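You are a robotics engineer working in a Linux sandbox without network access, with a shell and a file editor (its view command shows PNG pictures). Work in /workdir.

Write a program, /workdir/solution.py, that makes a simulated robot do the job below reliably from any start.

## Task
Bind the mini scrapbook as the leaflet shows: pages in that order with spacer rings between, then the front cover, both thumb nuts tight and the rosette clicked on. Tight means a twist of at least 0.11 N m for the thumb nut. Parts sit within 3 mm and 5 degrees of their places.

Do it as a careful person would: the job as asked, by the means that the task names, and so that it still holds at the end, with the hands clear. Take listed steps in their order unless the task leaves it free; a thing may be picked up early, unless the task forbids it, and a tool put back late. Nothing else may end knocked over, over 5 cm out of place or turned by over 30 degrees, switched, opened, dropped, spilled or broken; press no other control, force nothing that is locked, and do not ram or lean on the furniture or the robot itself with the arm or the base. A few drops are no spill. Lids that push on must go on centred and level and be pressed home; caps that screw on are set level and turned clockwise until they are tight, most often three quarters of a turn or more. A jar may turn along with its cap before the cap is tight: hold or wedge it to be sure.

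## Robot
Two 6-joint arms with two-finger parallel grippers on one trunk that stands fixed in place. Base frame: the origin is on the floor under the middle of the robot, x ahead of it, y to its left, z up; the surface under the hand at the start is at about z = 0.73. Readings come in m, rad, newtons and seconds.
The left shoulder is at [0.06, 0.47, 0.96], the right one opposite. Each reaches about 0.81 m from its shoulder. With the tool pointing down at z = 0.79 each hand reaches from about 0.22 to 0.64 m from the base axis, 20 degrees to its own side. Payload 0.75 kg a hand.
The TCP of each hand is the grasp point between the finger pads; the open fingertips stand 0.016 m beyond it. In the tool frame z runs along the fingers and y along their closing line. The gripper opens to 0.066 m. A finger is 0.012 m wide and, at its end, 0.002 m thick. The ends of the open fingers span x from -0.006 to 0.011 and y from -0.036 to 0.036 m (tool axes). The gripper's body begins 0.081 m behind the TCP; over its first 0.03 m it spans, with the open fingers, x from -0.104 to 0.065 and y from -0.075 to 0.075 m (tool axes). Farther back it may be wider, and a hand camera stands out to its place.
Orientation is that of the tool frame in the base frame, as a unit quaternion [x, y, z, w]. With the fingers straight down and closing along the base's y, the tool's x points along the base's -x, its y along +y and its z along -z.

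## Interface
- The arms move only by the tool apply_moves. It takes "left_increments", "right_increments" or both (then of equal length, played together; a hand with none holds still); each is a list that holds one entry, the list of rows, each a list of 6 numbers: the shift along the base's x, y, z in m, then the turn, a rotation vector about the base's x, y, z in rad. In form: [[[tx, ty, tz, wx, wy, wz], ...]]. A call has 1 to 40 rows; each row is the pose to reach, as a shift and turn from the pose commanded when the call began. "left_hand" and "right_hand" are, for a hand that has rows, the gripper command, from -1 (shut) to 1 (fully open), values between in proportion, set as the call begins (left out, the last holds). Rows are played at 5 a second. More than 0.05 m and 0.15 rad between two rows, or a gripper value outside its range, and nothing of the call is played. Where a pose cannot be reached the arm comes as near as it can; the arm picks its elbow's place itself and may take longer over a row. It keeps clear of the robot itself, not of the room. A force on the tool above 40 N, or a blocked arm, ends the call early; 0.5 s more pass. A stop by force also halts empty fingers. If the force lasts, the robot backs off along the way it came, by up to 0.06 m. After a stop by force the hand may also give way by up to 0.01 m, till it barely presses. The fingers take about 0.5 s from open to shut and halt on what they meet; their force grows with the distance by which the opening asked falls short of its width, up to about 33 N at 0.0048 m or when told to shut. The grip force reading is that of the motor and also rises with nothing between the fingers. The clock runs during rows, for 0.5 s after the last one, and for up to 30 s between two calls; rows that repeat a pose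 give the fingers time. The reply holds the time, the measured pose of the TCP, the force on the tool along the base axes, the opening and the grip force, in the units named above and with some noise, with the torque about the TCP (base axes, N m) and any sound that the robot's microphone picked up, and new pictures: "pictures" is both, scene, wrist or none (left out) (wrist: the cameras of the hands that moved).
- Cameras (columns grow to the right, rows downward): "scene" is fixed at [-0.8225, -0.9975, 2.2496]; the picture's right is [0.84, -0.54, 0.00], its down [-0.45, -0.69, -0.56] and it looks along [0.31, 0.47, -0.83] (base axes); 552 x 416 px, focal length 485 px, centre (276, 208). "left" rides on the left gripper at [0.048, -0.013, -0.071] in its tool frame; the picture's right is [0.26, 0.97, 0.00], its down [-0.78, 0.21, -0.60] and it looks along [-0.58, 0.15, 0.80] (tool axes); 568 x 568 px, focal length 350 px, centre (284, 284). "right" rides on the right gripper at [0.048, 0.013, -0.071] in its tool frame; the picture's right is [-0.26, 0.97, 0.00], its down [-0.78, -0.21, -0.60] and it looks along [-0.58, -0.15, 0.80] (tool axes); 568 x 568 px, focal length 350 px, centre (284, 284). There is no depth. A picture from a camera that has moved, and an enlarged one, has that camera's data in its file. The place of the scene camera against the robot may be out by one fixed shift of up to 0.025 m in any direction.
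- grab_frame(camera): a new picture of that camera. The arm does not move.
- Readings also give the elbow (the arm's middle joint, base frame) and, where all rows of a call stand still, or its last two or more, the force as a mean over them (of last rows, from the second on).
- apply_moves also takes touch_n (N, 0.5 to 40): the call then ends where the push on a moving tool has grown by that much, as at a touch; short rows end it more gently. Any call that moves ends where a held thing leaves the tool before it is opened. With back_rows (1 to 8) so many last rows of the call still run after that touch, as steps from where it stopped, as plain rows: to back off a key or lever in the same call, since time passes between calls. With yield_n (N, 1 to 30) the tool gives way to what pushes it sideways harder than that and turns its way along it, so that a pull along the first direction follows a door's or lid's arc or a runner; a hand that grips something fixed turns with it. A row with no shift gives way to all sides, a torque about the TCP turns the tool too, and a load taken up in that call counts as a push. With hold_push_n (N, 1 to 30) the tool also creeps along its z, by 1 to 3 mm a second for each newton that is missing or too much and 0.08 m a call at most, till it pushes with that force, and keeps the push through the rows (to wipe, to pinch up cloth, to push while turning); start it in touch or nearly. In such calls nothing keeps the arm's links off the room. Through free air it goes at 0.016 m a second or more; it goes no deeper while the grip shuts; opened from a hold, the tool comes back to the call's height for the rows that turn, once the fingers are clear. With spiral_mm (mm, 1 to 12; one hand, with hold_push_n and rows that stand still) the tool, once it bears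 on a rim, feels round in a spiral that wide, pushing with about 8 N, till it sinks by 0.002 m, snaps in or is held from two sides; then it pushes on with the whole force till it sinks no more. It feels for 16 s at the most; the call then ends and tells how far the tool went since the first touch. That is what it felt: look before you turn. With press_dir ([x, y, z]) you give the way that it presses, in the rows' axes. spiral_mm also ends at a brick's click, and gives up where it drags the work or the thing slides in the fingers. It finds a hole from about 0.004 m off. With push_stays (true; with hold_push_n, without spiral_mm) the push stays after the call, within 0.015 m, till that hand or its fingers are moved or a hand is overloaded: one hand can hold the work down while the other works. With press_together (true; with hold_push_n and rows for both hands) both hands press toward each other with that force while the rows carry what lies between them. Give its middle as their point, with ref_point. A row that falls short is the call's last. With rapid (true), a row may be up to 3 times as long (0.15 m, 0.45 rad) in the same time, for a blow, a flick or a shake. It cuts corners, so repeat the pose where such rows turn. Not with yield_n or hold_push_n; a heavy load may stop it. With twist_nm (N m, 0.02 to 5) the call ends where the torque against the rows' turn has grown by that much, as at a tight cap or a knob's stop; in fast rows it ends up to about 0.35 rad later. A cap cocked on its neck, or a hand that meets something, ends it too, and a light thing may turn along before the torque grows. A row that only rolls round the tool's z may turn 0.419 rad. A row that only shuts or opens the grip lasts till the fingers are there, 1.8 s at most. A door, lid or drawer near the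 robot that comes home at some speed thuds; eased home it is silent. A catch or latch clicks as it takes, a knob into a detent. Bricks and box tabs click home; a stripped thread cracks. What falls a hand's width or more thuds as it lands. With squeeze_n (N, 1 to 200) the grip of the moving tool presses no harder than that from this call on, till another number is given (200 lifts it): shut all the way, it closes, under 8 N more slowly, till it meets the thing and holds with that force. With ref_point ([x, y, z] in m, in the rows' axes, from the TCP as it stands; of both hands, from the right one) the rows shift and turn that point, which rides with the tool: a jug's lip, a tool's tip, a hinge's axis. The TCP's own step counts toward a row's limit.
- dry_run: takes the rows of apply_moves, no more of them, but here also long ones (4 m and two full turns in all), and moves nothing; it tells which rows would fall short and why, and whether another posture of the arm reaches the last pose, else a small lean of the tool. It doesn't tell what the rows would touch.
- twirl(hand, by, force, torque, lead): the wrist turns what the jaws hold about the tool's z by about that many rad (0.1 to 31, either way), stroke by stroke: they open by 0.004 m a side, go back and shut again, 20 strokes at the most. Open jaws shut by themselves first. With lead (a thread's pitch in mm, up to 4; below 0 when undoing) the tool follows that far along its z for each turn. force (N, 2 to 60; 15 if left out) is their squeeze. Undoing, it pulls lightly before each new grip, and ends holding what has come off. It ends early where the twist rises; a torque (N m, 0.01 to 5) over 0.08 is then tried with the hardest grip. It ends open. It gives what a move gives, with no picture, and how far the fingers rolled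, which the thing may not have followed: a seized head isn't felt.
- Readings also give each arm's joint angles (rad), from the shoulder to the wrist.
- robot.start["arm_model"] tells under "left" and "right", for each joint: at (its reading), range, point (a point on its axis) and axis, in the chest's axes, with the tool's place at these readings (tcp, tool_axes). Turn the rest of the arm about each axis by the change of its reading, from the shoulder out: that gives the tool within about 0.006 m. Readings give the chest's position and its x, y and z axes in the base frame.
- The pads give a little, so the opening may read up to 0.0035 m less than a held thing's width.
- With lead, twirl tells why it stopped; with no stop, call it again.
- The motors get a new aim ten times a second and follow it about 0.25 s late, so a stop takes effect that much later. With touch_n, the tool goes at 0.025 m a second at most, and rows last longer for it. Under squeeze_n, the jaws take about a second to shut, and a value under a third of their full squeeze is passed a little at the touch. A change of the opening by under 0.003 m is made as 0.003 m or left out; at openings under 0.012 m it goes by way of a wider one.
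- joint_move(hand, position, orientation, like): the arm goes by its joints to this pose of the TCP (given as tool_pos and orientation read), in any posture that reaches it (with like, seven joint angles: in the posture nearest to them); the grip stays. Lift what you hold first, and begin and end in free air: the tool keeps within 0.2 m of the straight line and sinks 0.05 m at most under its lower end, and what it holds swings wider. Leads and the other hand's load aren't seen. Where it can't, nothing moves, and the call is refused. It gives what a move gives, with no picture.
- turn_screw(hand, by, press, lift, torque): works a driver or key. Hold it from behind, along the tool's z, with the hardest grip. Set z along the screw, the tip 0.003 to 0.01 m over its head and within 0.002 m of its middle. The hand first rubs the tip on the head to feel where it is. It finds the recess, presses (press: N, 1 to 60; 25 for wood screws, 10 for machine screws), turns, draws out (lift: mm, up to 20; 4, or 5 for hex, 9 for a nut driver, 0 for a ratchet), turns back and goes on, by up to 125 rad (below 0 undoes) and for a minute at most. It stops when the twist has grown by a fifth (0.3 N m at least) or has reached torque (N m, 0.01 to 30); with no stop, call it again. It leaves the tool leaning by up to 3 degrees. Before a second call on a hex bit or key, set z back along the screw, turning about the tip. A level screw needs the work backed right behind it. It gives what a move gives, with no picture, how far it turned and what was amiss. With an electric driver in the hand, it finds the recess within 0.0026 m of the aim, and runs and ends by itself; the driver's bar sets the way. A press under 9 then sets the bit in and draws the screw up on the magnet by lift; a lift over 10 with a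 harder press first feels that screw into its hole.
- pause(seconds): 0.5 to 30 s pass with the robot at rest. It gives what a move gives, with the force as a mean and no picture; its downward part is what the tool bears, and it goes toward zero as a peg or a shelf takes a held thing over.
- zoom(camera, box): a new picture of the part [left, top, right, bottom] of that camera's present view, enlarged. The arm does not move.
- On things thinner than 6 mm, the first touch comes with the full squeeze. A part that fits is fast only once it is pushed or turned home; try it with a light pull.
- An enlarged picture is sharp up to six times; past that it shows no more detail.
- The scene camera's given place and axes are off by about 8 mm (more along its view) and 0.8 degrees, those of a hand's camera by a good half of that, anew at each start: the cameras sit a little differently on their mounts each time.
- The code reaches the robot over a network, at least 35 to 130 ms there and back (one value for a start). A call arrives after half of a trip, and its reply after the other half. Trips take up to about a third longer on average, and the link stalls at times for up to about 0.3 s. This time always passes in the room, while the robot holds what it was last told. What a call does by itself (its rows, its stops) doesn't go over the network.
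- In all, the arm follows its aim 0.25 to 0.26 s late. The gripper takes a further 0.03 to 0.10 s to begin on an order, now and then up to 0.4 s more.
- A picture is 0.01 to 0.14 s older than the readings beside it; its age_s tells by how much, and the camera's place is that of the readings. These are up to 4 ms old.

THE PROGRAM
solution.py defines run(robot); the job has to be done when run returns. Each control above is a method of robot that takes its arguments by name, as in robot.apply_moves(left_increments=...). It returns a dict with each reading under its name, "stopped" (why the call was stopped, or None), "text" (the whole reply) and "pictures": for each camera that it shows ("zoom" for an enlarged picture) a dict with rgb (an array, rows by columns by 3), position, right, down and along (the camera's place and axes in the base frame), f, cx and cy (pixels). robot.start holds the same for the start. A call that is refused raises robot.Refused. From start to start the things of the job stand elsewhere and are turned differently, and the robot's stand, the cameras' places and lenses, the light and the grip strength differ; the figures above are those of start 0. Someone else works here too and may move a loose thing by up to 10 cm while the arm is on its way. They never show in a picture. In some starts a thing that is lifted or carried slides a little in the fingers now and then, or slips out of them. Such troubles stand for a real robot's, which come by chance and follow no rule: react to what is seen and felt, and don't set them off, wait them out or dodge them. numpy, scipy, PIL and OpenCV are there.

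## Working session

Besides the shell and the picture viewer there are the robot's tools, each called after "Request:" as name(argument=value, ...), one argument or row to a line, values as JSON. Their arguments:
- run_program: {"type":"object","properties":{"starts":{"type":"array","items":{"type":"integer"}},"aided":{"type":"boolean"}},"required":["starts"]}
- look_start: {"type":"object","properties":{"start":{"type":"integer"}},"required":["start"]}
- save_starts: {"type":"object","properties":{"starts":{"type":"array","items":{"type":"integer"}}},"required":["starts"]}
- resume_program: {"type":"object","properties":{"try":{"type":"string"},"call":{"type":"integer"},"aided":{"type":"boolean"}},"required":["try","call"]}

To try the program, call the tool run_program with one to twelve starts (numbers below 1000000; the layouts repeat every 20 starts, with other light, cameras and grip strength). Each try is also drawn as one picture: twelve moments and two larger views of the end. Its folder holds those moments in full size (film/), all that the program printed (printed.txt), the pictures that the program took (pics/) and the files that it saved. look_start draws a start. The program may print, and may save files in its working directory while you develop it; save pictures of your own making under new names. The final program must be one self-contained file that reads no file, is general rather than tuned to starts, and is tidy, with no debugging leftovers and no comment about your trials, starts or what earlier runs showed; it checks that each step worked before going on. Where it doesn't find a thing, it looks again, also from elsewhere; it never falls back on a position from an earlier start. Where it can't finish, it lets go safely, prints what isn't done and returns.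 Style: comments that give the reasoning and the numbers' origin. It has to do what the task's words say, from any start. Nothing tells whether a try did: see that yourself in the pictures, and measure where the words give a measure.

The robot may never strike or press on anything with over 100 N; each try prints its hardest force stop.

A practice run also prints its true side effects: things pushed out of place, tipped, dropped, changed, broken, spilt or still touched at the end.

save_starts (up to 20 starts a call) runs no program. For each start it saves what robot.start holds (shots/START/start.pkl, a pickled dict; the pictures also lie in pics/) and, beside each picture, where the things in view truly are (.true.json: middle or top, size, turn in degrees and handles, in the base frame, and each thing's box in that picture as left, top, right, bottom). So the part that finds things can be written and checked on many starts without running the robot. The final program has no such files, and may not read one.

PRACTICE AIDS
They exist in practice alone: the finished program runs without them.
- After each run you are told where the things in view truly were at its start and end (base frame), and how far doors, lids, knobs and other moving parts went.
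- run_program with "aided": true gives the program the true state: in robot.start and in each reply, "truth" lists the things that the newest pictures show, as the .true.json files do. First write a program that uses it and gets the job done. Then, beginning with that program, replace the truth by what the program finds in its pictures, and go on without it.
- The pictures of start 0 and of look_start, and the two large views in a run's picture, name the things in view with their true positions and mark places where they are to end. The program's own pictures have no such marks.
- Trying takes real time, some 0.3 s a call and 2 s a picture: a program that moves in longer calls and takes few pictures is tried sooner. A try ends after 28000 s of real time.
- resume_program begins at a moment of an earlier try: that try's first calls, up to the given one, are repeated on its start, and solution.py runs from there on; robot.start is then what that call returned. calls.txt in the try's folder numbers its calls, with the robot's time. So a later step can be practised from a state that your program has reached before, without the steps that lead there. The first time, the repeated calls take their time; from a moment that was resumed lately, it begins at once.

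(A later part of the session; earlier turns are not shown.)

```bash
cd /workdir && for s in 1 15 6; do echo == $s; awk '/> pick rosette/{p=1} /> screw/{p=0} p' runs/029_start$s/log.txt | grep -v -e PIC -e ' desc ' -e TRUTH -e '^ *[0-9.]* held' | cut -c1-250 | sed -e 's/tau \[[^]]*\]//' | awk '/clicked/{n++} n<1' | cut -c1-190; done
```

```text
== 1
  93.4 > pick rosette
  93.4 > search rosette
  99.4    r see rosette 1.00 [-1.7  0.3  0. ] 0.0
  99.4 > plan rosette
  99.4   plan right lean 6 at [-93.5 -70.2   0. ] yaw 99
 103.1    r see rosette 0.93 [ 0.6 -0.2  0. ] 0.0
 109.2   width 22.0 -> 23.4 force 3.8
 110.6 OFFSET 4
 113.9    r see rosette 0.83 [ 0.  -0.   0.2] 0.4
 113.9    r see stud 0.86 [-1.1  0.6  0. ] 0.0
 113.9 stud [ 44.6 -52.3   6.1] held [ 4.9  0.  20. ]
 120.2    r see rosette 0.96 [0.  0.  0.4] 1.3
 121.2    r sink 0.0 [ 0.2 -0.   7.4] 0.2 [-1.7 -1.5  2.5] w 27.4 lead -3.6 [([425, -120, 770], 1)]
 122.0    r sink 0.1 [0.2 0.2 5.6] 0.2 [-0.6 -0.5  2.2] w 27.4 lead -3.5 [([425, -120, 768], 1)]
 122.9    r sink 0.7 [ 0.2 -0.4  4.2] 0.1 [-1.6 -1.8  5.3] w 27.4 lead -2.9 [([425, -120, 767], 1)]
 123.7    r sink 2.4 [ 0.6 -0.   3.9] 0.1 [-1.3 -1.6  7.1] w 27.4 lead -1.1 [([425, -120, 767], 1)]
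 124.6    r sink 4.2 [1.3 0.6 4. ] 0.1 [-2.5 -0.9  9.4] w 27.4 lead 1.0 [([426, -120, 767], 1)]
 125.5    r sink 5.3 [2.  0.8 3.4] 0.0 [-2.5 -2.3 10.9] w 27.4 lead 2.4 [([426, -120, 766], 1)]
 126.3    r sink 6.6 [2.3 0.9 3.3] 0.0 [-4.5 -5.3 12.4] w 27.4 lead 4.3 [([427, -119, 766], 1)]
 126.3    r see rosette 0.91 [0.  0.  0.1] 1.3
 126.3 OFFSET 2.5
 128.1    r see rosette 0.87 [-0.  -0.  -0.5] 0.7
 128.1    r see stud 0.79 [ 0.2 -0.8  0. ] 0.0
 128.1 stud [ 44.9 -53.2   6.1] held [ 4.9  0.1 20. ]
 134.5    r see rosette 0.96 [0.  0.  0.6] 0.5
 136.3    r sink 0.0 [0.  0.  6.7] -0.0 [1.2 1.4 3.2] w 27.4 lead -2.8 [([426, -122, 769], 1)]
 137.1    r sink 0.4 [0.3 0.1 5.1] -0.0 [1.6 1.7 4.1] w 27.4 lead -2.4 [([426, -122, 768], 1)]
 137.9    r sink 1.1 [0.4 0.5 3.9] -0.0 [1.4 2.  5.7] w 27.4 lead -1.6 [([426, -122, 767], 0)]
 138.8    r sink 2.8 [0.7 0.6 3.7] -0.0 [-7.8 -8.1  7.9] w 27.4 lead 0.2 [([426, -122, 766], 1)]
 139.6    r sink 4.5 [1.  0.7 3.7] -0.0 [-8.5 -7.5  9.9] w 27.4 lead 2.2 [([426, -121, 766], 1)]
 140.4    r sink 6.0 [1.3 1.  3.6] -0.0 [-3.5 -4.  12.1] w 27.4 lead 4.1 [([427, -121, 766], 1)]
 141.2    r sink 7.4 [1.7 1.4 3.6] -0.0 [-6.5 -5.2 14.4] w 27.4 lead 6.1 [([427, -121, 766], 0)]
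 141.2    r see rosette 0.91 [-0.  -0.  -0.2] 0.7
 141.2 OFFSET 1.5
 143.0    r see rosette 1.00 [ 0.   0.  -0.3] 0.4
 143.0    r see stud 0.75 [ 0.7 -0.  -0. ] 0.0
 143.0 stud [ 45.5 -53.2   6.1] held [ 4.9  0.1 19.9]
 149.1    r see rosette 0.96 [0.  0.  0.5] 0.3
 151.7    r sink 0.0 [0.1 0.1 6.4] -0.1 [1.  0.4 3.4] w 27.4 lead -3.3 [([427, -123, 769], 1)]
 152.5    r sink 0.0 [0.2 0.1 3.9] -0.0 [2.5 2.2 5.6] w 27.4 lead -3.8 [([427, -122, 767], 1)]
 153.4    r sink 1.5 [1.3 0.5 3.5] 0.1 [-0.5  0.2  4. ] w 27.4 lead -2.2 [([428, -122, 766], 1)]
 154.3    r sink 1.3 [ 0.9 -0.3  1.4] 0.1 [ 0.1 -1.2  4.7] w 27.4 lead -2.3 [([428, -123, 764], 1)]
 155.1    r sink 2.4 [ 1.2 -0.1  1.1] 0.1 [-2.4 -4.1  6.6] w 27.4 lead -1.1 [([428, -123, 764], 1)]
 155.9    r sink 3.2 [1.5 0.4 0.6] 0.1 [-1.2 -3.   9.1] w 27.4 lead -0.0 [([428, -122, 764], 0)]
 155.9    r see rosette 0.96 [-0.  -0.  -0.3] 0.6
 155.9 OFFSET 0
 157.9    r see rosette 0.91 [ 0.   0.  -0.4] 0.1
 157.9    r see stud 0.75 [-0.9  0.1  0. ] 0.0
 157.9 stud [ 44.6 -53.1   6.1] held [ 4.9  0.1 20.1]
 163.6    r see rosette 0.91 [-0.   0.   0.7] 0.3
 165.4    r sink 0.0 [0.  0.4 6.4] -0.3 [1.4 1.9 4. ] w 27.4 lead -3.4 [([427, -123, 769], 1)]
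 166.3    r sink 0.4 [-0.3  0.1  4.8] -0.3 [1.3 0.9 3.9] w 27.4 lead -3.1 [([427, -123, 768], 1)]
 167.1    r sink 0.2 [-0.2  0.5  2.6] -0.3 [ 0.4 -0.8  3.5] w 27.4 lead -3.2 [([427, -123, 766], 1)]
 167.9    r sink 0.8 [-0.3  0.3  1.3] -0.3 [-0.2  1.2  4.3] w 27.4 lead -2.6 [([427, -123, 764], 1)]
 168.8    r sink 1.8 [0.1 0.6 0.9] -0.3 [0.  0.6 6.3] w 27.4 lead -1.5 [([427, -123, 764], 1)]
 169.6    r sink 3.1 [0.6 1.  0.9] -0.3 [0.6 0.3 7.4] w 27.4 lead -0.0 [([428, -123, 764], 1)]
 170.4    r sink 4.1 [0.7 1.2 0.7] -0.2 [-1.6 -2.2  8.7] w 27.4 lead 1.3 [([428, -123, 763], 1)]
 170.4    r see rosette 0.91 [-0.  -0.  -0.1] 0.3
 171.6 TEXT heard: snap
 171.6 press 6 [ 44.8 -52.4   5.5] F [5.6 5.4 8.8] e [ 0 -2  2  0  6 -2]  w 27.4 [([428, -75, 754], 0), ([428, -123, 762], 0), ([428, -75, 778], 0)]
 172.6 press 9 [ 44.6 -52.5   5.4] F [ 7.7  9.2 12.5] e [ 0  4  6  0  8 -2]  w 27.4 [([428, -75, 754], 0), ([427, -123, 762], 0), ([428, -75, 778], 0)]
 173.7 press 12 [ 44.4 -52.7   5.2] F [ 5.8  5.8 14.1] e [-1 10 10  3  8 -6]  w 27.4 [([428, -75, 754], 0), ([427, -123, 762], 0), ([428, -75, 778], 0)]
 174.7 press 15 [ 44.5 -53.2   5.1] F [ 9.3  9.1 15.5] e [ 1 17 13 -1 12  5]  w 27.4 [([428, -75, 754], 0), ([427, -123, 762], 0), ([428, -75, 778], 0)]
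 175.7 press 18 [ 44.3 -53.3   5.1] F [ 4.4  6.  16.9] e [ 1 23 19 -2 10  6]  w 27.4 [([427, -75, 754], 0), ([427, -123, 762], 0), ([428, -75, 778], 0)]
 176.8 press 21 [ 44.2 -53.4   5. ] F [ 8.2  8.7 20.3] e [ 1 29 23 -2 11  6]  w 27.4 [([427, -75, 754], 0), ([427, -124, 762], 0), ([428, -75, 778], 0)]
 177.8 press 24 [ 44.1 -53.4   4.9] F [12.5 12.  21.7] e [ 1 35 28 -2 13  6]  w 27.4 [([427, -76, 754], 0), ([427, -124, 762], 0), ([428, -75, 778], 0)]
 178.8 press 27 [ 44.  -53.4   4.6] F [14.9 14.6 21.8] e [-1 41 30  2 17  2]  w 27.4 [([427, -76, 754], 0), ([427, -124, 762], 0), ([428, -75, 778], 0)]
 179.8 press 30 [ 43.  -54.1   3.1] F [15.9 15.8 24.1] e [-1 48 28  2 24  1]  w 27.4 [([427, -76, 754], 0), ([427, -124, 762], 0), ([428, -75, 778], 0)]
 180.9 press 33 [ 42.7 -54.3   2.8] F [ 9.1 10.5 23.2] e [-1 54 32  2 26  1]  w 27.4 [([427, -76, 754], 0), ([427, -124, 762], 0), ([428, -75, 778], 0)]
== 15
  98.3 > pick rosette
  98.3 > search rosette
 104.3    r see rosette 0.98 [-0.9  0.5  0. ] 0.0
 104.3 > plan rosette
 104.3   plan right lean 15 at [-90.8 -66.3   0. ] yaw 50
 106.8    r see rosette 0.98 [ 0.3 -0.4  0. ] 0.0
 113.6   width 22.0 -> 23.0 force 3.1
 115.2 OFFSET 4
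 117.6    r see rosette 0.88 [-0.   0.  -0.4] 0.5
 117.6    r see stud 0.68 [-0.6  0.2  0. ] 0.1
 117.6 stud [ 44.6 -53.    5.9] held [ 6.8 -0.  19.9]
 125.1    r see rosette 0.90 [0.  0.  0.8] 1.3
 127.8    r sink 0.0 [0.1 0.6 7.4] -0.2 [-0.5 -0.1  2.8] w 26.8 lead -9.2 [([525, -69, 770], 1)]
 128.6    r sink 0.9 [ 0.4 -0.2  6.3] -0.2 [-7.5 -7.7  2.9] w 26.8 lead -8.2 [([525, -70, 769], 1)]
 129.4    r sink 1.6 [ 0.7 -0.1  5.1] -0.2 [-4.  -3.   3.3] w 26.8 lead -7.4 [([526, -70, 768], 1)]
 130.2    r sink 2.3 [1.  0.2 3.9] -0.2 [-1.  -1.6  4.7] w 26.8 lead -6.6 [([526, -70, 767], 1)]
 130.9    r sink 4.0 [1.7 0.7 3.9] -0.3 [ 0.  -1.4  4.7] w 26.8 lead -4.6 [([526, -69, 767], 1)]
 131.7    r sink 5.7 [2.1 0.7 4. ] -0.2 [-7.4 -5.3  7.4] w 26.8 lead -2.6 [([527, -69, 767], 1)]
 132.5    r sink 7.1 [2.7 1.1 4. ] -0.2 [-5.1 -5.2  8.6] w 26.8 lead -0.6 [([527, -69, 767], 1)]
 132.5    r see rosette 0.91 [-0.  -0.  -0.1] 1.2
 132.5 OFFSET 2.5
 134.2    r see rosette 0.91 [-0.   0.  -0.7] 0.0
 134.2    r see stud 0.61 [0.8 0.7 0. ] 0.1
 134.2 stud [ 45.5 -52.3   5.9] held [ 6.8 -0.  19.9]
 138.7    r see rosette 0.95 [0.  0.  0.6] 0.5
 140.5    r sink 0.0 [-0.  -0.3  6.7] 0.1 [-1.4 -1.2  2.6] w 26.8 lead -10.0 [([527, -71, 769], 0)]
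 141.5    r sink 1.9 [0.4 0.5 6.6] -0.1 [2.5 2.7 3. ] w 26.8 lead -8.1 [([527, -70, 769], 1)]
 142.2    r sink 3.6 [0.4 1.  6.5] -0.1 [1.6 1.8 3.8] w 26.8 lead -6.2 [([527, -69, 769], 1)]
 143.0    r sink 3.1 [0.3 1.3 4.4] -0.1 [-0.6 -0.4  3.8] w 26.8 lead -6.3 [([527, -69, 767], 1)]
 143.8    r sink 4.3 [0.1 1.3 3.9] -0.1 [-7.8 -7.1  5.6] w 26.8 lead -4.8 [([527, -69, 767], 1)]
 144.6    r sink 5.8 [0.6 0.9 3.8] -0.1 [-11.4 -10.8   8. ] w 26.8 lead -2.9 [([527, -69, 767], 1)]
 145.3    r sink 7.1 [1.6 1.8 3.7] -0.1 [-2.3 -2.6  7.9] w 26.8 lead -1.0 [([528, -69, 767], 1)]
 145.3    r see rosette 0.95 [-0.  -0.  -0.1] 1.2
 145.3 OFFSET 1.5
 147.0    r see rosette 0.91 [-0.  -0.  -0.8] 0.5
 147.0    r see stud 0.64 [ 0.5 -0.2  0. ] 0.1
 147.0 stud [ 46.  -52.5   5.9] held [ 6.9 -0.  20.1]
 152.4    r see rosette 0.95 [0.  0.  0.8] 0.5
 154.0    r sink 0.0 [-0.1  0.   7.1] -0.2 [-1.6 -2.2  3.2] w 26.8 lead -6.6 [([528, -71, 770], 0)]
 154.8    r sink 0.5 [0.1 0.3 5.6] -0.2 [0.8 1.3 3.4] w 26.8 lead -6.1 [([528, -71, 769], 0)]
 155.6    r sink 0.5 [-0.1  0.3  3.7] -0.2 [-1.4 -2.7  4.3] w 26.8 lead -6.0 [([528, -71, 767], 0)]
 156.3    r sink 2.3 [0.5 0.7 3.6] -0.2 [-2.3 -3.3  6.1] w 26.8 lead -4.2 [([528, -71, 767], 0)]
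 157.3    r sink 3.9 [1.1 1.3 3.4] -0.2 [-2.1 -1.5  6.5] w 26.8 lead -2.3 [([529, -70, 766], 0)]
 158.1    r sink 5.4 [1.3 1.4 3.3] -0.3 [-6.2 -4.7  8. ] w 26.8 lead -0.5 [([529, -70, 766], 0)]
 158.9    r sink 6.8 [1.6 1.7 3.2] -0.3 [-5.9 -5.6  9.5] w 26.8 lead 1.4 [([529, -70, 766], 1)]
 158.9    r see rosette 0.95 [-0.  -0.  -0.2] 0.9
 158.9 OFFSET 0
 160.6    r see rosette 0.95 [-0.   0.  -0.6] 0.3
 160.6    r see stud 0.68 [-1.2 -0.6  0. ] 0.1
 160.6 stud [ 44.8 -53.1   5.9] held [ 6.9  0.  20.1]
 167.8    r see rosette 0.95 [-0.   0.   0.6] 0.6
 168.7    r sink 0.0 [-0.5 -0.5  7. ] 0.2 [-10.2  -9.8   2.7] w 26.8 lead -10.5 [([527, -74, 770], 2)]
 169.4    r sink 0.4 [-0.5 -0.7  5.4] 0.1 [-10.9  -9.2   3. ] w 26.8 lead -10.1 [([527, -74, 768], 2)]
 170.2    r sink 0.1 [-0.2 -0.5  3.2] 0.1 [-10.9  -9.1   2.9] w 26.8 lead -10.3 [([527, -73, 766], 2)]
 171.0    r sink 1.1 [-0.2  0.1  2.2] 0.1 [-11.4 -10.    3.3] w 26.8 lead -9.3 [([527, -73, 765], 2)]
 171.8    r sink 1.8 [0.3 0.2 1.3] 0.1 [-10.9 -10.4   3.6] w 26.8 lead -8.5 [([528, -73, 764], 2)]
 172.5    r sink 3.1 [1.  0.6 1.3] 0.2 [-6.2 -5.2  3.3] w 26.8 lead -7.0 [([528, -72, 764], 2)]
 173.3    r sink 4.0 [1.6 1.  1. ] 0.1 [-5.1 -4.4  5.6] w 26.8 lead -5.8 [([529, -72, 764], 2)]
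 174.1    r sink 4.8 [1.5 1.2 0.7] 0.1 [-9.5 -9.2  4.8] w 26.8 lead -4.6 [([529, -72, 764], 2)]
 174.1    r see rosette 0.95 [ 0.  -0.   0.1] 0.2
 175.1 TEXT heard: snap
 175.1 press 6 [ 45.5 -52.9   5.2] F [11.3 10.6  9.2] e [ 0 -1  2  1  7 -1]  w 26.8 [([528, -24, 754], 0), ([529, -72, 762], 0), ([528, -24, 778], 0)]
 176.1 press 9 [ 44.8 -53.4   5.3] F [4.9 3.8 9.4] e [ 0  7  9 -1  5 -1]  w 26.8 [([528, -25, 754], 0), ([528, -73, 762], 0), ([528, -25, 778], 0)]
 177.1 press 12 [ 44.5 -53.6   4.9] F [10.8  9.4 14.7] e [ 0 13 16 -2  6 -2]  w 26.8 [([528, -25, 754], 0), ([528, -73, 762], 0), ([528, -25, 778], 0)]
 178.1 press 15 [ 44.3 -53.8   4.9] F [ 8.1  8.  16.5] e [ 0 22 19 -2 10 -2]  w 26.8 [([527, -25, 754], 0), ([527, -73, 762], 0), ([528, -25, 778], 0)]
 179.0 press 18 [ 44.1 -53.9   4.9] F [ 7.6  6.8 18.1] e [ 0 31 24 -2 14 -3]  w 26.8 [([527, -25, 754], 0), ([527, -73, 762], 0), ([528, -25, 778], 0)]
 180.0 press 21 [ 44.  -54.    4.8] F [18.2 15.9 21.9] e [ 0 38 29 -2 17 -3]  w 26.8 [([527, -25, 754], 0), ([527, -73, 762], 0), ([528, -25, 778], 0)]
 181.0 press 24 [ 44.  -54.3   5.2] F [19.8 18.4 24.3] e [ 0 47 33 -3 20 -2]  w 26.8 [([527, -25, 754], 0), ([527, -73, 762], 0), ([528, -25, 778], 0)]
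 181.9 press 27 [ 43.9 -54.3   5.2] F [13.1 11.8 25.6] e [ 0 55 39 -3 22 -3]  w 26.8 [([527, -25, 754], 0), ([527, -73, 762], 0), ([528, -25, 778], 0)]
 182.9 TEXT stopped in row 2 (right hand): the force on the tool passed its limit at 40 N (the readings are from after the stop); the commanded pose is now the measured one
 183.7 press 30 [ 43.5 -53.9   4.3] F [-10.   -9.2   1.8] e [  1 -17  -2  -4  -4   3]  w 26.8 [([528, -25, 755], 0), ([527, -73, 763], 0), ([528, -25, 778], 0)]
== 6
  97.5 > pick rosette
  97.5 > search rosette
 103.5    r see rosette 0.88 [-1.2 -0.7  0. ] 0.0
 103.5 > plan rosette
 103.5   plan right lean 8 at [-74.7 -62.    0. ] yaw 44
 105.4    r see rosette 1.00 [-0.3  0.   0. ] 0.0
 111.8   width 22.0 -> 22.9 force 3.6
 113.2 OFFSET 4
 115.6    r see rosette 0.78 [-0.  -0.   0.2] 0.1
 115.6    r see stud 0.93 [0.  0.1 0. ] 0.0
 115.6 stud [ 44.8 -52.8   6. ] held [ 4.3 -0.  20.3]
 122.3    r see rosette 1.00 [0.  0.  0.4] 1.0
 125.5    r sink 0.0 [-1.4 -0.6  4.8] -0.1 [-0.5 -1.6  1.8] w 26.6 lead -6.6 [([524, -120, 767], 1)]
 126.3    r sink 1.3 [-1.1 -0.6  4.1] -0.1 [-1.7 -0.8  2.8] w 26.6 lead -5.3 [([524, -120, 767], 1)]
 127.1    r sink 3.1 [ 0.4 -0.3  4. ] -0.0 [4.3 2.9 5.5] w 26.6 lead -3.4 [([526, -120, 767], 1)]
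 127.9    r sink 4.7 [ 0.9 -0.2  3.9] 0.1 [3.3 2.1 8.1] w 26.6 lead -1.5 [([526, -120, 767], 1)]
 128.7    r sink 5.8 [ 1.6 -0.   3.5] 0.1 [5.1 4.1 9. ] w 26.6 lead 0.1 [([527, -120, 766], 1)]
 129.4    r sink 7.1 [2.1 0.1 3.4] 0.0 [-0.3 -0.4 10. ] w 26.6 lead 2.0 [([527, -120, 766], 1)]
 129.4    r see rosette 1.00 [0. 0. 0.] 1.1
 129.4 OFFSET 2.5
 131.1    r see rosette 0.78 [-0.  -0.  -0.3] 0.5
 131.1    r see stud 0.93 [ 0.6 -0.2  0. ] 0.0
 131.1 stud [ 45.4 -53.    6. ] held [ 4.3 -0.  20.3]
 137.5    r see rosette 1.00 [0.  0.  0.3] 0.6
 138.3    r sink 0.0 [-1.3 -1.5  4.7] -0.3 [-4.8 -3.   2.6] w 26.6 lead -6.7 [([525, -122, 768], 0)]
 139.1    r sink 1.3 [-1. -1.  4.] -0.3 [-2.9 -3.1  4.7] w 26.6 lead -5.4 [([526, -122, 767], 0)]
 139.9    r sink 3.0 [-0.8 -0.9  3.8] -0.2 [-6.5 -5.5  6. ] w 26.6 lead -3.6 [([526, -122, 767], 0)]
 140.7    r sink 4.7 [ 0.4 -0.2  3.8] -0.2 [ 0.  -0.2  8.4] w 26.6 lead -1.6 [([527, -121, 766], 1)]
 141.4    r sink 6.1 [0.6 0.  3.7] -0.2 [-3.4 -2.3  9.9] w 26.6 lead 0.3 [([527, -121, 766], 1)]
 141.4    r see rosette 1.00 [0. 0. 0.] 0.7
 141.4 OFFSET 1.5
 143.1    r see rosette 0.87 [-0.   0.  -0.3] 0.5
 143.1    r see stud 0.93 [0.6 0.3 0. ] 0.0
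 143.1 stud [ 46.1 -52.7   6. ] held [ 4.3 -0.  20.3]
 150.4    r see rosette 1.00 [0.  0.  0.3] 0.5
 153.7    r sink 0.0 [0.1 0.5 6.4] -0.0 [-4.2 -2.3  1.4] w 26.6 lead -6.2 [([528, -121, 769], 1)]
 154.4    r sink 0.7 [-0.5  0.2  5.1] -0.0 [ 0.4 -0.6  2.1] w 26.6 lead -5.5 [([527, -121, 768], 0)]
 155.2    r sink 1.3 [-0.7  0.   3.8] -0.0 [0.  0.8 4.4] w 26.6 lead -4.8 [([527, -121, 767], 0)]
 156.0    r sink 3.0 [-0.2  0.3  3.6] -0.0 [4.  3.  6.1] w 26.6 lead -3.0 [([528, -121, 766], 1)]
 156.8    r sink 4.6 [0.1 0.3 3.5] -0.0 [-1.7 -1.4  7.9] w 26.6 lead -1.1 [([528, -121, 766], 1)]
 157.5    r sink 6.0 [0.4 0.4 3.4] -0.0 [-3.7 -2.3 10.6] w 26.6 lead 0.8 [([528, -121, 766], 1)]
 157.5    r see rosette 1.00 [0. 0. 0.] 0.7
 157.5 OFFSET 0
 159.2    r see rosette 0.91 [-0.  -0.  -0.1] 0.2
 159.2    r see stud 0.93 [ 0.1 -0.4  0. ] 0.0
 159.2 stud [ 46.2 -53.1   6. ] held [ 4.3 -0.  20.1]
 163.9    r see rosette 1.00 [ 0.  -0.   0.1] 0.2
 166.4    r sink 0.0 [-0.4 -0.7  5.5] -0.1 [-1.4 -1.1  2.9] w 26.6 lead -7.4 [([528, -124, 768], 0)]
 167.2    r sink 1.4 [-0.2 -0.5  4.9] -0.1 [-1.7 -1.1  2.7] w 26.6 lead -6.0 [([529, -123, 767], 0)]
 167.9    r sink 1.4 [-0.5 -0.5  3. ] -0.1 [-2.1 -0.4  2.6] w 26.6 lead -5.9 [([529, -123, 766], 0)]
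 168.7    r sink 1.6 [-0.1 -0.6  1.4] -0.1 [-1.6 -1.   2.1] w 26.6 lead -5.5 [([529, -123, 764], 0)]
 169.5    r sink 2.9 [ 0.1 -0.5  1.3] 0.1 [-3.3 -2.   5.9] w 26.6 lead -4.1 [([529, -123, 764], 0)]
 170.3    r sink 4.0 [ 0.3 -0.4  1.2] 0.1 [-6.2 -4.8  6.7] w 26.6 lead -2.7 [([529, -123, 764], 0)]
 171.0    r sink 4.8 [ 0.6 -0.1  0.9] 0.1 [-9.7 -6.4  6.6] w 26.6 lead -1.5 [([529, -123, 764], 0)]
 171.8    r sink 5.6 [0.9 0.1 0.7] 0.1 [-10.2  -8.    9.5] w 26.6 lead -0.2 [([530, -123, 764], 0)]
 171.8    r see rosette 1.00 [ 0. -0.  0.] 0.4
 172.9 TEXT heard: snap
 172.9 press 6 [ 45.7 -53.3   6.3] F [-9.9 -6.7  6.4] e [-1 -1  4 -1  0 -3]  w 26.6 [([528, -75, 754], 0), ([529, -123, 763], 0), ([528, -75, 778], 0)]
 173.9 press 9 [ 45.6 -53.3   5.9] F [11.2  7.1 13.5] e [-1  7  6 -1  6 -3]  w 26.6 [([528, -75, 754], 0), ([529, -123, 762], 0), ([528, -75, 778], 0)]
 174.9 press 12 [ 45.3 -53.6   5.9] F [-1.4 -0.2 12.5] e [-1 15 11 -1  5 -3]  w 26.6 [([528, -75, 754], 0), ([528, -123, 762], 0), ([528, -75, 778], 0)]
 175.9 press 15 [ 44.9 -54.    5.8] F [-3.4 -1.7 15.3] e [-1 25  9 -1 13 -3]  w 26.6 [([528, -75, 754], 0), ([528, -123, 762], 0), ([528, -75, 778], 0)]
 176.9 press 18 [ 44.6 -54.1   5.7] F [-4.8 -2.6 17.9] e [ 0 32 14 -4 13 -3]  w 26.6 [([527, -76, 754], 0), ([527, -124, 762], 0), ([528, -75, 778], 0)]
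 177.8 press 21 [ 44.5 -54.1   5.6] F [ 6.9  5.3 21.9] e [ 0 40 19 -4 15 -3]  w 26.6 [([527, -76, 754], 0), ([527, -124, 762], 0), ([528, -75, 778], 0)]
 178.8 press 24 [ 44.4 -54.3   5.4] F [18.2 14.  26.5] e [-1 45 28 -2 13 -3]  w 26.6 [([527, -76, 754], 0), ([527, -124, 762], 0), ([528, -75, 778], 0)]
 179.8 press 27 [ 44.2 -54.4   5.2] F [ 7.2  6.2 25.9] e [-1 53 32 -2 16 -3]  w 26.6 [([527, -76, 754], 0), ([527, -124, 762], 0), ([528, -75, 778], 0)]
 180.8 press 30 [ 44.  -54.5   5.1] F [18.4 15.  29. ] e [-1 60 36 -2 18 -1]  w 26.6 [([527, -76, 754], 0), ([527, -124, 762], 0), ([528, -75, 778], 0)]
 181.7 TEXT stopped in row 2 (right hand): the force on the tool passed its limit at 40 N (the readings are from after the stop); the commanded pose is now the measured one
 182.5 press 33 [ 43.8 -54.    4.9] F [3.6 2.9 3.1] e [  0 -14  -9  -2   4   0]  w 26.6 [([528, -75, 755], 0), ([527, -123, 763], 0), ([528, -75, 778], 0)]
```

```bash
cd /workdir && for s in 0 1 15; do echo == $s; awk '/> run_down/{p=1} p' runs/029_start$s/log.txt | grep -v -e PIC -e ' desc ' -e TRUTH | sed -e 's/ e \[[^]]*\]//' | cut -c1-110 | awk 'NR<30 || /tighten|stance|seated|TEXT/'; done
```

```text
== 0
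 287.2 > run_down left thumb nut 
 288.9  back -3.1 -0.8 z-5.1 az 0 lean 18 w 28.0 g 0 tw 0.03 [(496, 31, 809, 107, 0)]
 291.5 turn -2.4 0.5 z-7.8 az -90 lean 18 w 14.0 g 9 tw -0.03 [(496, 29, 812, 24, 2)]
 293.6  back -0.8 -1.3 z-2.1 az 0 lean 18 w 28.0 g 0 tw 0.02 [(497, 31, 809, 23, 0)]
 296.4 turn -0.9 0.8 z-4.2 az -90 lean 17 w 16.4 g 9 tw -0.00 [(496, 30, 809, -68, 0)]
 298.9  back -1.0 -0.7 z-2.7 az 0 lean 18 w 28.0 g 0 tw -0.01 [(496, 31, 808, -68, 0)]
 301.5 turn -1.7 0.3 z-6.4 az -90 lean 17 w 16.0 g 9 tw 0.01 [(496, 31, 809, -156, 0)]
 304.4  back -1.6 0.4 z-2.8 az 0 lean 17 w 28.0 g 0 tw 0.03 [(496, 31, 808, -157, 0)]
 307.0 turn -1.0 0.3 z-2.4 az -91 lean 17 w 16.4 g 7 tw 0.03 [(496, 29, 811, 114, 1)]
 309.5  back -1.8 0.4 z-1.3 az 0 lean 17 w 28.0 g 0 tw 0.00 [(496, 31, 808, 113, 0)]
 312.4 turn -0.9 1.0 z-2.8 az -91 lean 18 w 16.4 g 8 tw 0.01 [(497, 30, 809, 23, 1)]
 314.9  back -0.9 -0.6 z0.8 az 0 lean 17 w 28.0 g 0 tw 0.04 [(497, 31, 808, 23, 0)]
 317.5 turn -0.5 0.3 z-1.5 az -90 lean 17 w 16.4 g 9 tw -0.03 [(496, 30, 808, -67, 0)]
 319.9  back -1.7 0.1 z-1.9 az -0 lean 17 w 27.2 g 0 tw 0.03 [(496, 31, 808, -67, 0)]
 322.5 turn -0.6 0.3 z-0.6 az -91 lean 17 w 16.4 g 10 tw 0.02 [(496, 30, 810, -157, 1)]
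 325.0  back 0.4 -0.7 z3.0 az 0 lean 18 w 28.4 g 0 tw 0.00 [(496, 31, 807, -158, 0)]
 327.6 turn -0.0 0.1 z-0.4 az -91 lean 17 w 16.4 g 10 tw -0.01 [(496, 30, 809, 113, 1)]
 329.6  back -0.3 -0.5 z2.8 az -0 lean 18 w 27.2 g 0 tw 0.00 [(497, 31, 807, 112, 0)]
 332.2 turn -0.2 0.1 z-2.3 az -90 lean 17 w 16.4 g 10 tw -0.03 [(496, 31, 807, 23, 0)]
 334.4  back 0.1 -0.4 z1.4 az 0 lean 18 w 27.2 g 0 tw -0.01 [(496, 31, 807, 22, 0)]
 337.0 turn 1.2 0.3 z2.6 az -91 lean 17 w 16.4 g 8 tw -0.01 [(496, 29, 811, -68, 2)]
 339.0  back -0.6 0.3 z1.0 az -0 lean 17 w 27.2 g 0 tw 0.01 [(497, 31, 807, -68, 0)]
 341.7 turn -0.8 0.4 z-0.9 az -91 lean 18 w 16.4 g 10 tw -0.00 [(496, 31, 807, -157, 1)]
 344.1  back -0.3 0.0 z-0.4 az 0 lean 18 w 28.4 g 0 tw 0.01 [(496, 31, 807, -157, 0)]
 346.7 turn -0.3 0.7 z-0.5 az -90 lean 17 w 16.4 g 9 tw 0.01 [(496, 30, 809, 113, 1)]
 349.2  back 0.1 0.9 z0.7 az 0 lean 18 w 27.2 g 0 tw -0.03 [(496, 31, 806, 112, 0)]
 352.1 turn -0.6 0.0 z-2.3 az -91 lean 18 w 16.4 g 9 tw 0.03 [(496, 31, 806, 22, 0)]
 354.8  back 1.0 -1.5 z4.9 az 0 lean 18 w 27.2 g 0 tw 0.01 [(496, 31, 806, 22, 0)]
 357.6 turn 1.3 -0.2 z-0.5 az -91 lean 17 w 16.4 g 10 tw -0.03 [(495, 31, 807, -67, 1)]
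 407.5 > tighten left thumb nut
 412.5 TEXT stopped in row 5 (left hand): the torque grew by the amount asked; the commanded pose is now the m
 417.6 TEXT stopped in row 6 (left hand): the torque grew by the amount asked; the commanded pose is now the m
 424.0 TEXT stopped in row 6 (left hand): the torque grew by the amount asked; the commanded pose is now the m
 429.9 TEXT stopped in row 6 (left hand): the torque grew by the amount asked; the commanded pose is now the m
 430.7 < tighten True
 432.4 > seated left thumb nut 
 435.2 < seated True
== 1
 277.1 > run_down right thumb nut 
 279.0  back -0.5 -0.7 z0.7 az 118 lean 13 w 28.1 g 0 tw 0.01 [(448, -20, 809, 57, 0)]
 282.0 turn -0.1 0.1 z-4.5 az -19 lean 13 w 16.5 g 9 tw -0.00 [(448, -19, 809, -86, 0)]
 284.8  back 0.2 1.2 z-0.4 az 119 lean 12 w 27.4 g 0 tw -0.00 [(448, -19, 809, -86, 0)]
 287.8 turn -0.7 0.8 z-0.6 az -19 lean 13 w 16.5 g 10 tw 0.01 [(448, -19, 809, 139, 1)]
 290.4  back -0.9 0.7 z2.9 az 118 lean 13 w 27.4 g 0 tw 0.01 [(448, -19, 808, 139, 0)]
 293.6 turn -0.2 0.7 z0.0 az -19 lean 13 w 16.5 g 10 tw 0.03 [(448, -19, 809, 4, 1)]
 296.2  back -0.1 -1.7 z5.3 az 118 lean 13 w 27.4 g 0 tw 0.02 [(448, -19, 808, 4, 0)]
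 299.6 turn 1.1 0.9 z0.0 az -19 lean 13 w 16.2 g 10 tw 0.04 [(448, -19, 808, -131, 1)]
 302.0  back -0.6 -0.5 z2.9 az 118 lean 13 w 27.4 g 0 tw 0.06 [(448, -19, 808, -131, 0)]
 305.1 turn -0.8 -0.1 z-1.0 az -18 lean 13 w 16.5 g 10 tw -0.02 [(448, -20, 808, 94, 1)]
 307.7  back -0.1 -1.6 z4.4 az 118 lean 13 w 27.4 g 0 tw 0.00 [(448, -19, 807, 94, 0)]
 310.8 turn -1.1 -0.1 z-1.0 az -19 lean 12 w 16.5 g 9 tw 0.00 [(447, -20, 808, -41, 1)]
 313.2  back -0.5 -0.0 z1.2 az 118 lean 13 w 27.4 g 0 tw -0.00 [(448, -19, 807, -41, 0)]
 316.4 turn -0.3 0.1 z-1.3 az -18 lean 13 w 16.5 g 10 tw -0.03 [(448, -20, 807, -176, 0)]
 319.5  back 0.4 1.5 z2.5 az 119 lean 13 w 27.4 g 0 tw 0.01 [(448, -19, 807, -176, 0)]
 322.7 turn -0.8 -0.3 z-2.3 az -18 lean 13 w 16.5 g 10 tw -0.02 [(448, -20, 806, 49, 0)]
 325.4  back -0.4 0.9 z0.5 az 118 lean 13 w 27.4 g 0 tw 0.00 [(448, -19, 806, 49, 0)]
 328.5 turn -0.7 -0.2 z0.4 az -19 lean 13 w 16.5 g 9 tw -0.01 [(447, -19, 807, -86, 1)]
 331.3  back 0.2 -0.8 z1.2 az 118 lean 13 w 27.4 g 0 tw 0.01 [(448, -19, 806, -86, 0)]
 334.4 turn -0.4 0.1 z-0.1 az -19 lean 13 w 16.5 g 9 tw 0.01 [(447, -19, 807, 139, 1)]
 337.0  back -0.4 0.8 z0.7 az 118 lean 13 w 27.4 g 0 tw 0.03 [(448, -19, 806, 139, 0)]
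 340.1 turn 0.5 0.3 z-2.0 az -19 lean 13 w 16.5 g 9 tw 0.02 [(448, -19, 806, 4, 1)]
 342.9  back 0.2 0.1 z1.6 az 118 lean 13 w 27.4 g 0 tw 0.01 [(448, -19, 806, 4, 0)]
 345.9 turn 0.5 0.6 z-1.3 az -19 lean 13 w 16.5 g 9 tw 0.01 [(448, -19, 806, -131, 1)]
 348.6  back 0.2 -0.6 z1.0 az 118 lean 13 w 27.4 g 0 tw 0.01 [(448, -19, 805, -131, 0)]
 351.6 turn -1.0 -0.3 z-1.4 az -19 lean 13 w 16.5 g 9 tw -0.02 [(447, -19, 806, 94, 1)]
 354.5  back -0.3 0.9 z2.7 az 119 lean 13 w 27.4 g 0 tw -0.02 [(448, -19, 805, 94, 0)]
 357.8 turn 0.5 0.5 z-1.8 az -19 lean 13 w 16.5 g 10 tw 0.06 [(448, -19, 805, -41, 0)]
 370.9 > tighten right thumb nut
 377.0 TEXT stopped in row 6 (right hand): the torque grew by the amount asked; the commanded pose is now the 
 390.8 < tighten True
 392.0 > seated right thumb nut 
 394.7 < seated True
== 15
 296.4 > run_down left thumb nut 
 298.6  back -4.5 -0.3 z-4.8 az -7 lean 28 w 27.7 g 0 tw 0.02 [(547, 31, 809, 95, 0)]
 301.7 turn -3.8 -1.8 z-10.5 az -76 lean 28 w 13.9 g 8 tw -0.02 [(546, 30, 811, 40, 1)]
 304.1  back -0.5 -2.7 z3.2 az -7 lean 29 w 27.7 g 0 tw 0.02 [(547, 31, 809, 39, 0)]
 307.1 turn -1.5 -0.4 z-4.9 az -76 lean 29 w 16.4 g 8 tw -0.01 [(547, 31, 809, -7, 0)]
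 309.4  back 0.8 -1.9 z4.6 az -7 lean 29 w 28.3 g 0 tw 0.02 [(547, 31, 809, -7, 0)]
 312.4 turn -1.6 -0.4 z-4.6 az -75 lean 29 w 16.4 g 9 tw -0.07 [(547, 31, 809, -52, 0)]
 314.9  back -1.6 0.8 z-1.0 az -7 lean 29 w 28.3 g 0 tw 0.03 [(547, 31, 809, -53, 0)]
 317.9 turn -0.7 -0.6 z-2.7 az -75 lean 29 w 16.4 g 8 tw 0.02 [(547, 29, 813, -96, 2)]
 320.3  back -1.3 -0.8 z1.2 az -7 lean 29 w 28.3 g 0 tw 0.04 [(547, 31, 808, -96, 0)]
 323.2 turn -0.3 -0.3 z-0.7 az -76 lean 29 w 16.4 g 8 tw 0.01 [(547, 29, 812, -143, 2)]
 325.8  back -1.1 1.5 z-2.2 az -7 lean 29 w 28.3 g 0 tw 0.04 [(548, 31, 808, -143, 0)]
 329.2 turn 1.1 -0.8 z0.1 az -76 lean 29 w 16.4 g 10 tw -0.01 [(547, 29, 812, 172, 2)]
 331.6  back 0.9 -2.6 z5.0 az -7 lean 29 w 28.3 g 0 tw 0.04 [(547, 31, 808, 172, 0)]
 334.6 turn -0.1 -0.3 z-1.9 az -75 lean 29 w 16.4 g 9 tw -0.00 [(547, 30, 811, 128, 1)]
 337.0  back 0.0 -0.6 z1.9 az -7 lean 29 w 27.4 g 0 tw 0.04 [(547, 31, 808, 127, 0)]
 339.8 turn 0.5 -0.1 z-1.1 az -75 lean 29 w 16.4 g 9 tw 0.01 [(547, 30, 811, 83, 1)]
 342.2  back 0.8 -0.5 z2.0 az -7 lean 29 w 27.4 g 0 tw -0.01 [(548, 31, 808, 83, 0)]
 345.2 turn -1.2 0.1 z-2.7 az -75 lean 29 w 16.4 g 9 tw 0.03 [(548, 31, 808, 38, 0)]
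 347.6  back -0.6 0.2 z0.2 az -7 lean 29 w 27.4 g 0 tw 0.03 [(548, 31, 808, 38, 0)]
 350.6 turn 0.8 -0.4 z-0.2 az -76 lean 29 w 16.4 g 8 tw -0.00 [(547, 29, 812, -8, 2)]
 353.1  back -0.6 0.4 z-1.5 az -7 lean 29 w 27.4 g 0 tw 0.02 [(548, 31, 808, -8, 0)]
 355.9 turn -0.4 -0.4 z-2.1 az -76 lean 29 w 16.2 g 8 tw -0.01 [(547, 29, 812, -52, 2)]
 358.3  back -0.9 -0.7 z-0.3 az -7 lean 29 w 28.3 g 0 tw 0.01 [(548, 31, 808, -52, 0)]
 361.4 turn -0.1 0.5 z-0.9 az -76 lean 29 w 16.4 g 9 tw -0.00 [(548, 29, 811, -97, 2)]
 363.8  back 0.7 -0.7 z2.9 az -7 lean 29 w 27.4 g 0 tw -0.01 [(548, 31, 808, -97, 0)]
 366.8 turn -0.2 0.2 z-0.5 az -75 lean 29 w 16.4 g 8 tw 0.03 [(548, 29, 811, -142, 1)]
 369.2  back -0.2 -0.7 z2.1 az -7 lean 29 w 27.4 g 0 tw 0.02 [(548, 31, 808, -142, 0)]
 372.1 turn 0.7 -0.5 z0.7 az -76 lean 29 w 16.4 g 9 tw 0.01 [(548, 28, 813, 172, 2)]
 470.9 > tighten left thumb nut
 474.5 > stance left thumb nut
 484.4 > stance left thumb nut
 500.0 > stance left thumb nut
 510.3 > stance left thumb nut
 524.7 > stance left thumb nut
 539.9 > stance left thumb nut
 553.5 > stance left thumb nut
 563.4 > stance left thumb nut
 572.2 < tighten False
 573.2 > seated left thumb nut 
 575.7 < seated True
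 575.7 > stance left thumb nut
 586.5 > stance left thumb nut
 627.5 > tighten left thumb nut
 631.2 > stance left thumb nut
 641.3 > stance left thumb nut
 650.5 < tighten False
 651.5 > seated left thumb nut 
 654.1 < seated True
 654.1 > stance left thumb nut
 665.0 > stance left thumb nut
 675.5 > stance left thumb nut
 715.8 > tighten left thumb nut
 719.3 > stance left thumb nut
 730.0 TEXT stopped in row 5 (left hand): the torque grew by the amount asked; the commanded pose is now the m
 734.0 TEXT stopped in row 5 (left hand): the torque grew by the amount asked; the commanded pose is now the m
 737.8 TEXT stopped in row 5 (left hand): the torque grew by the amount asked; the commanded pose is now the m
 741.6 TEXT stopped in row 5 (left hand): the torque grew by the amount asked; the commanded pose is now the m
 742.3 < tighten True
 743.3 > seated left thumb nut 
 745.9 < seated True
```

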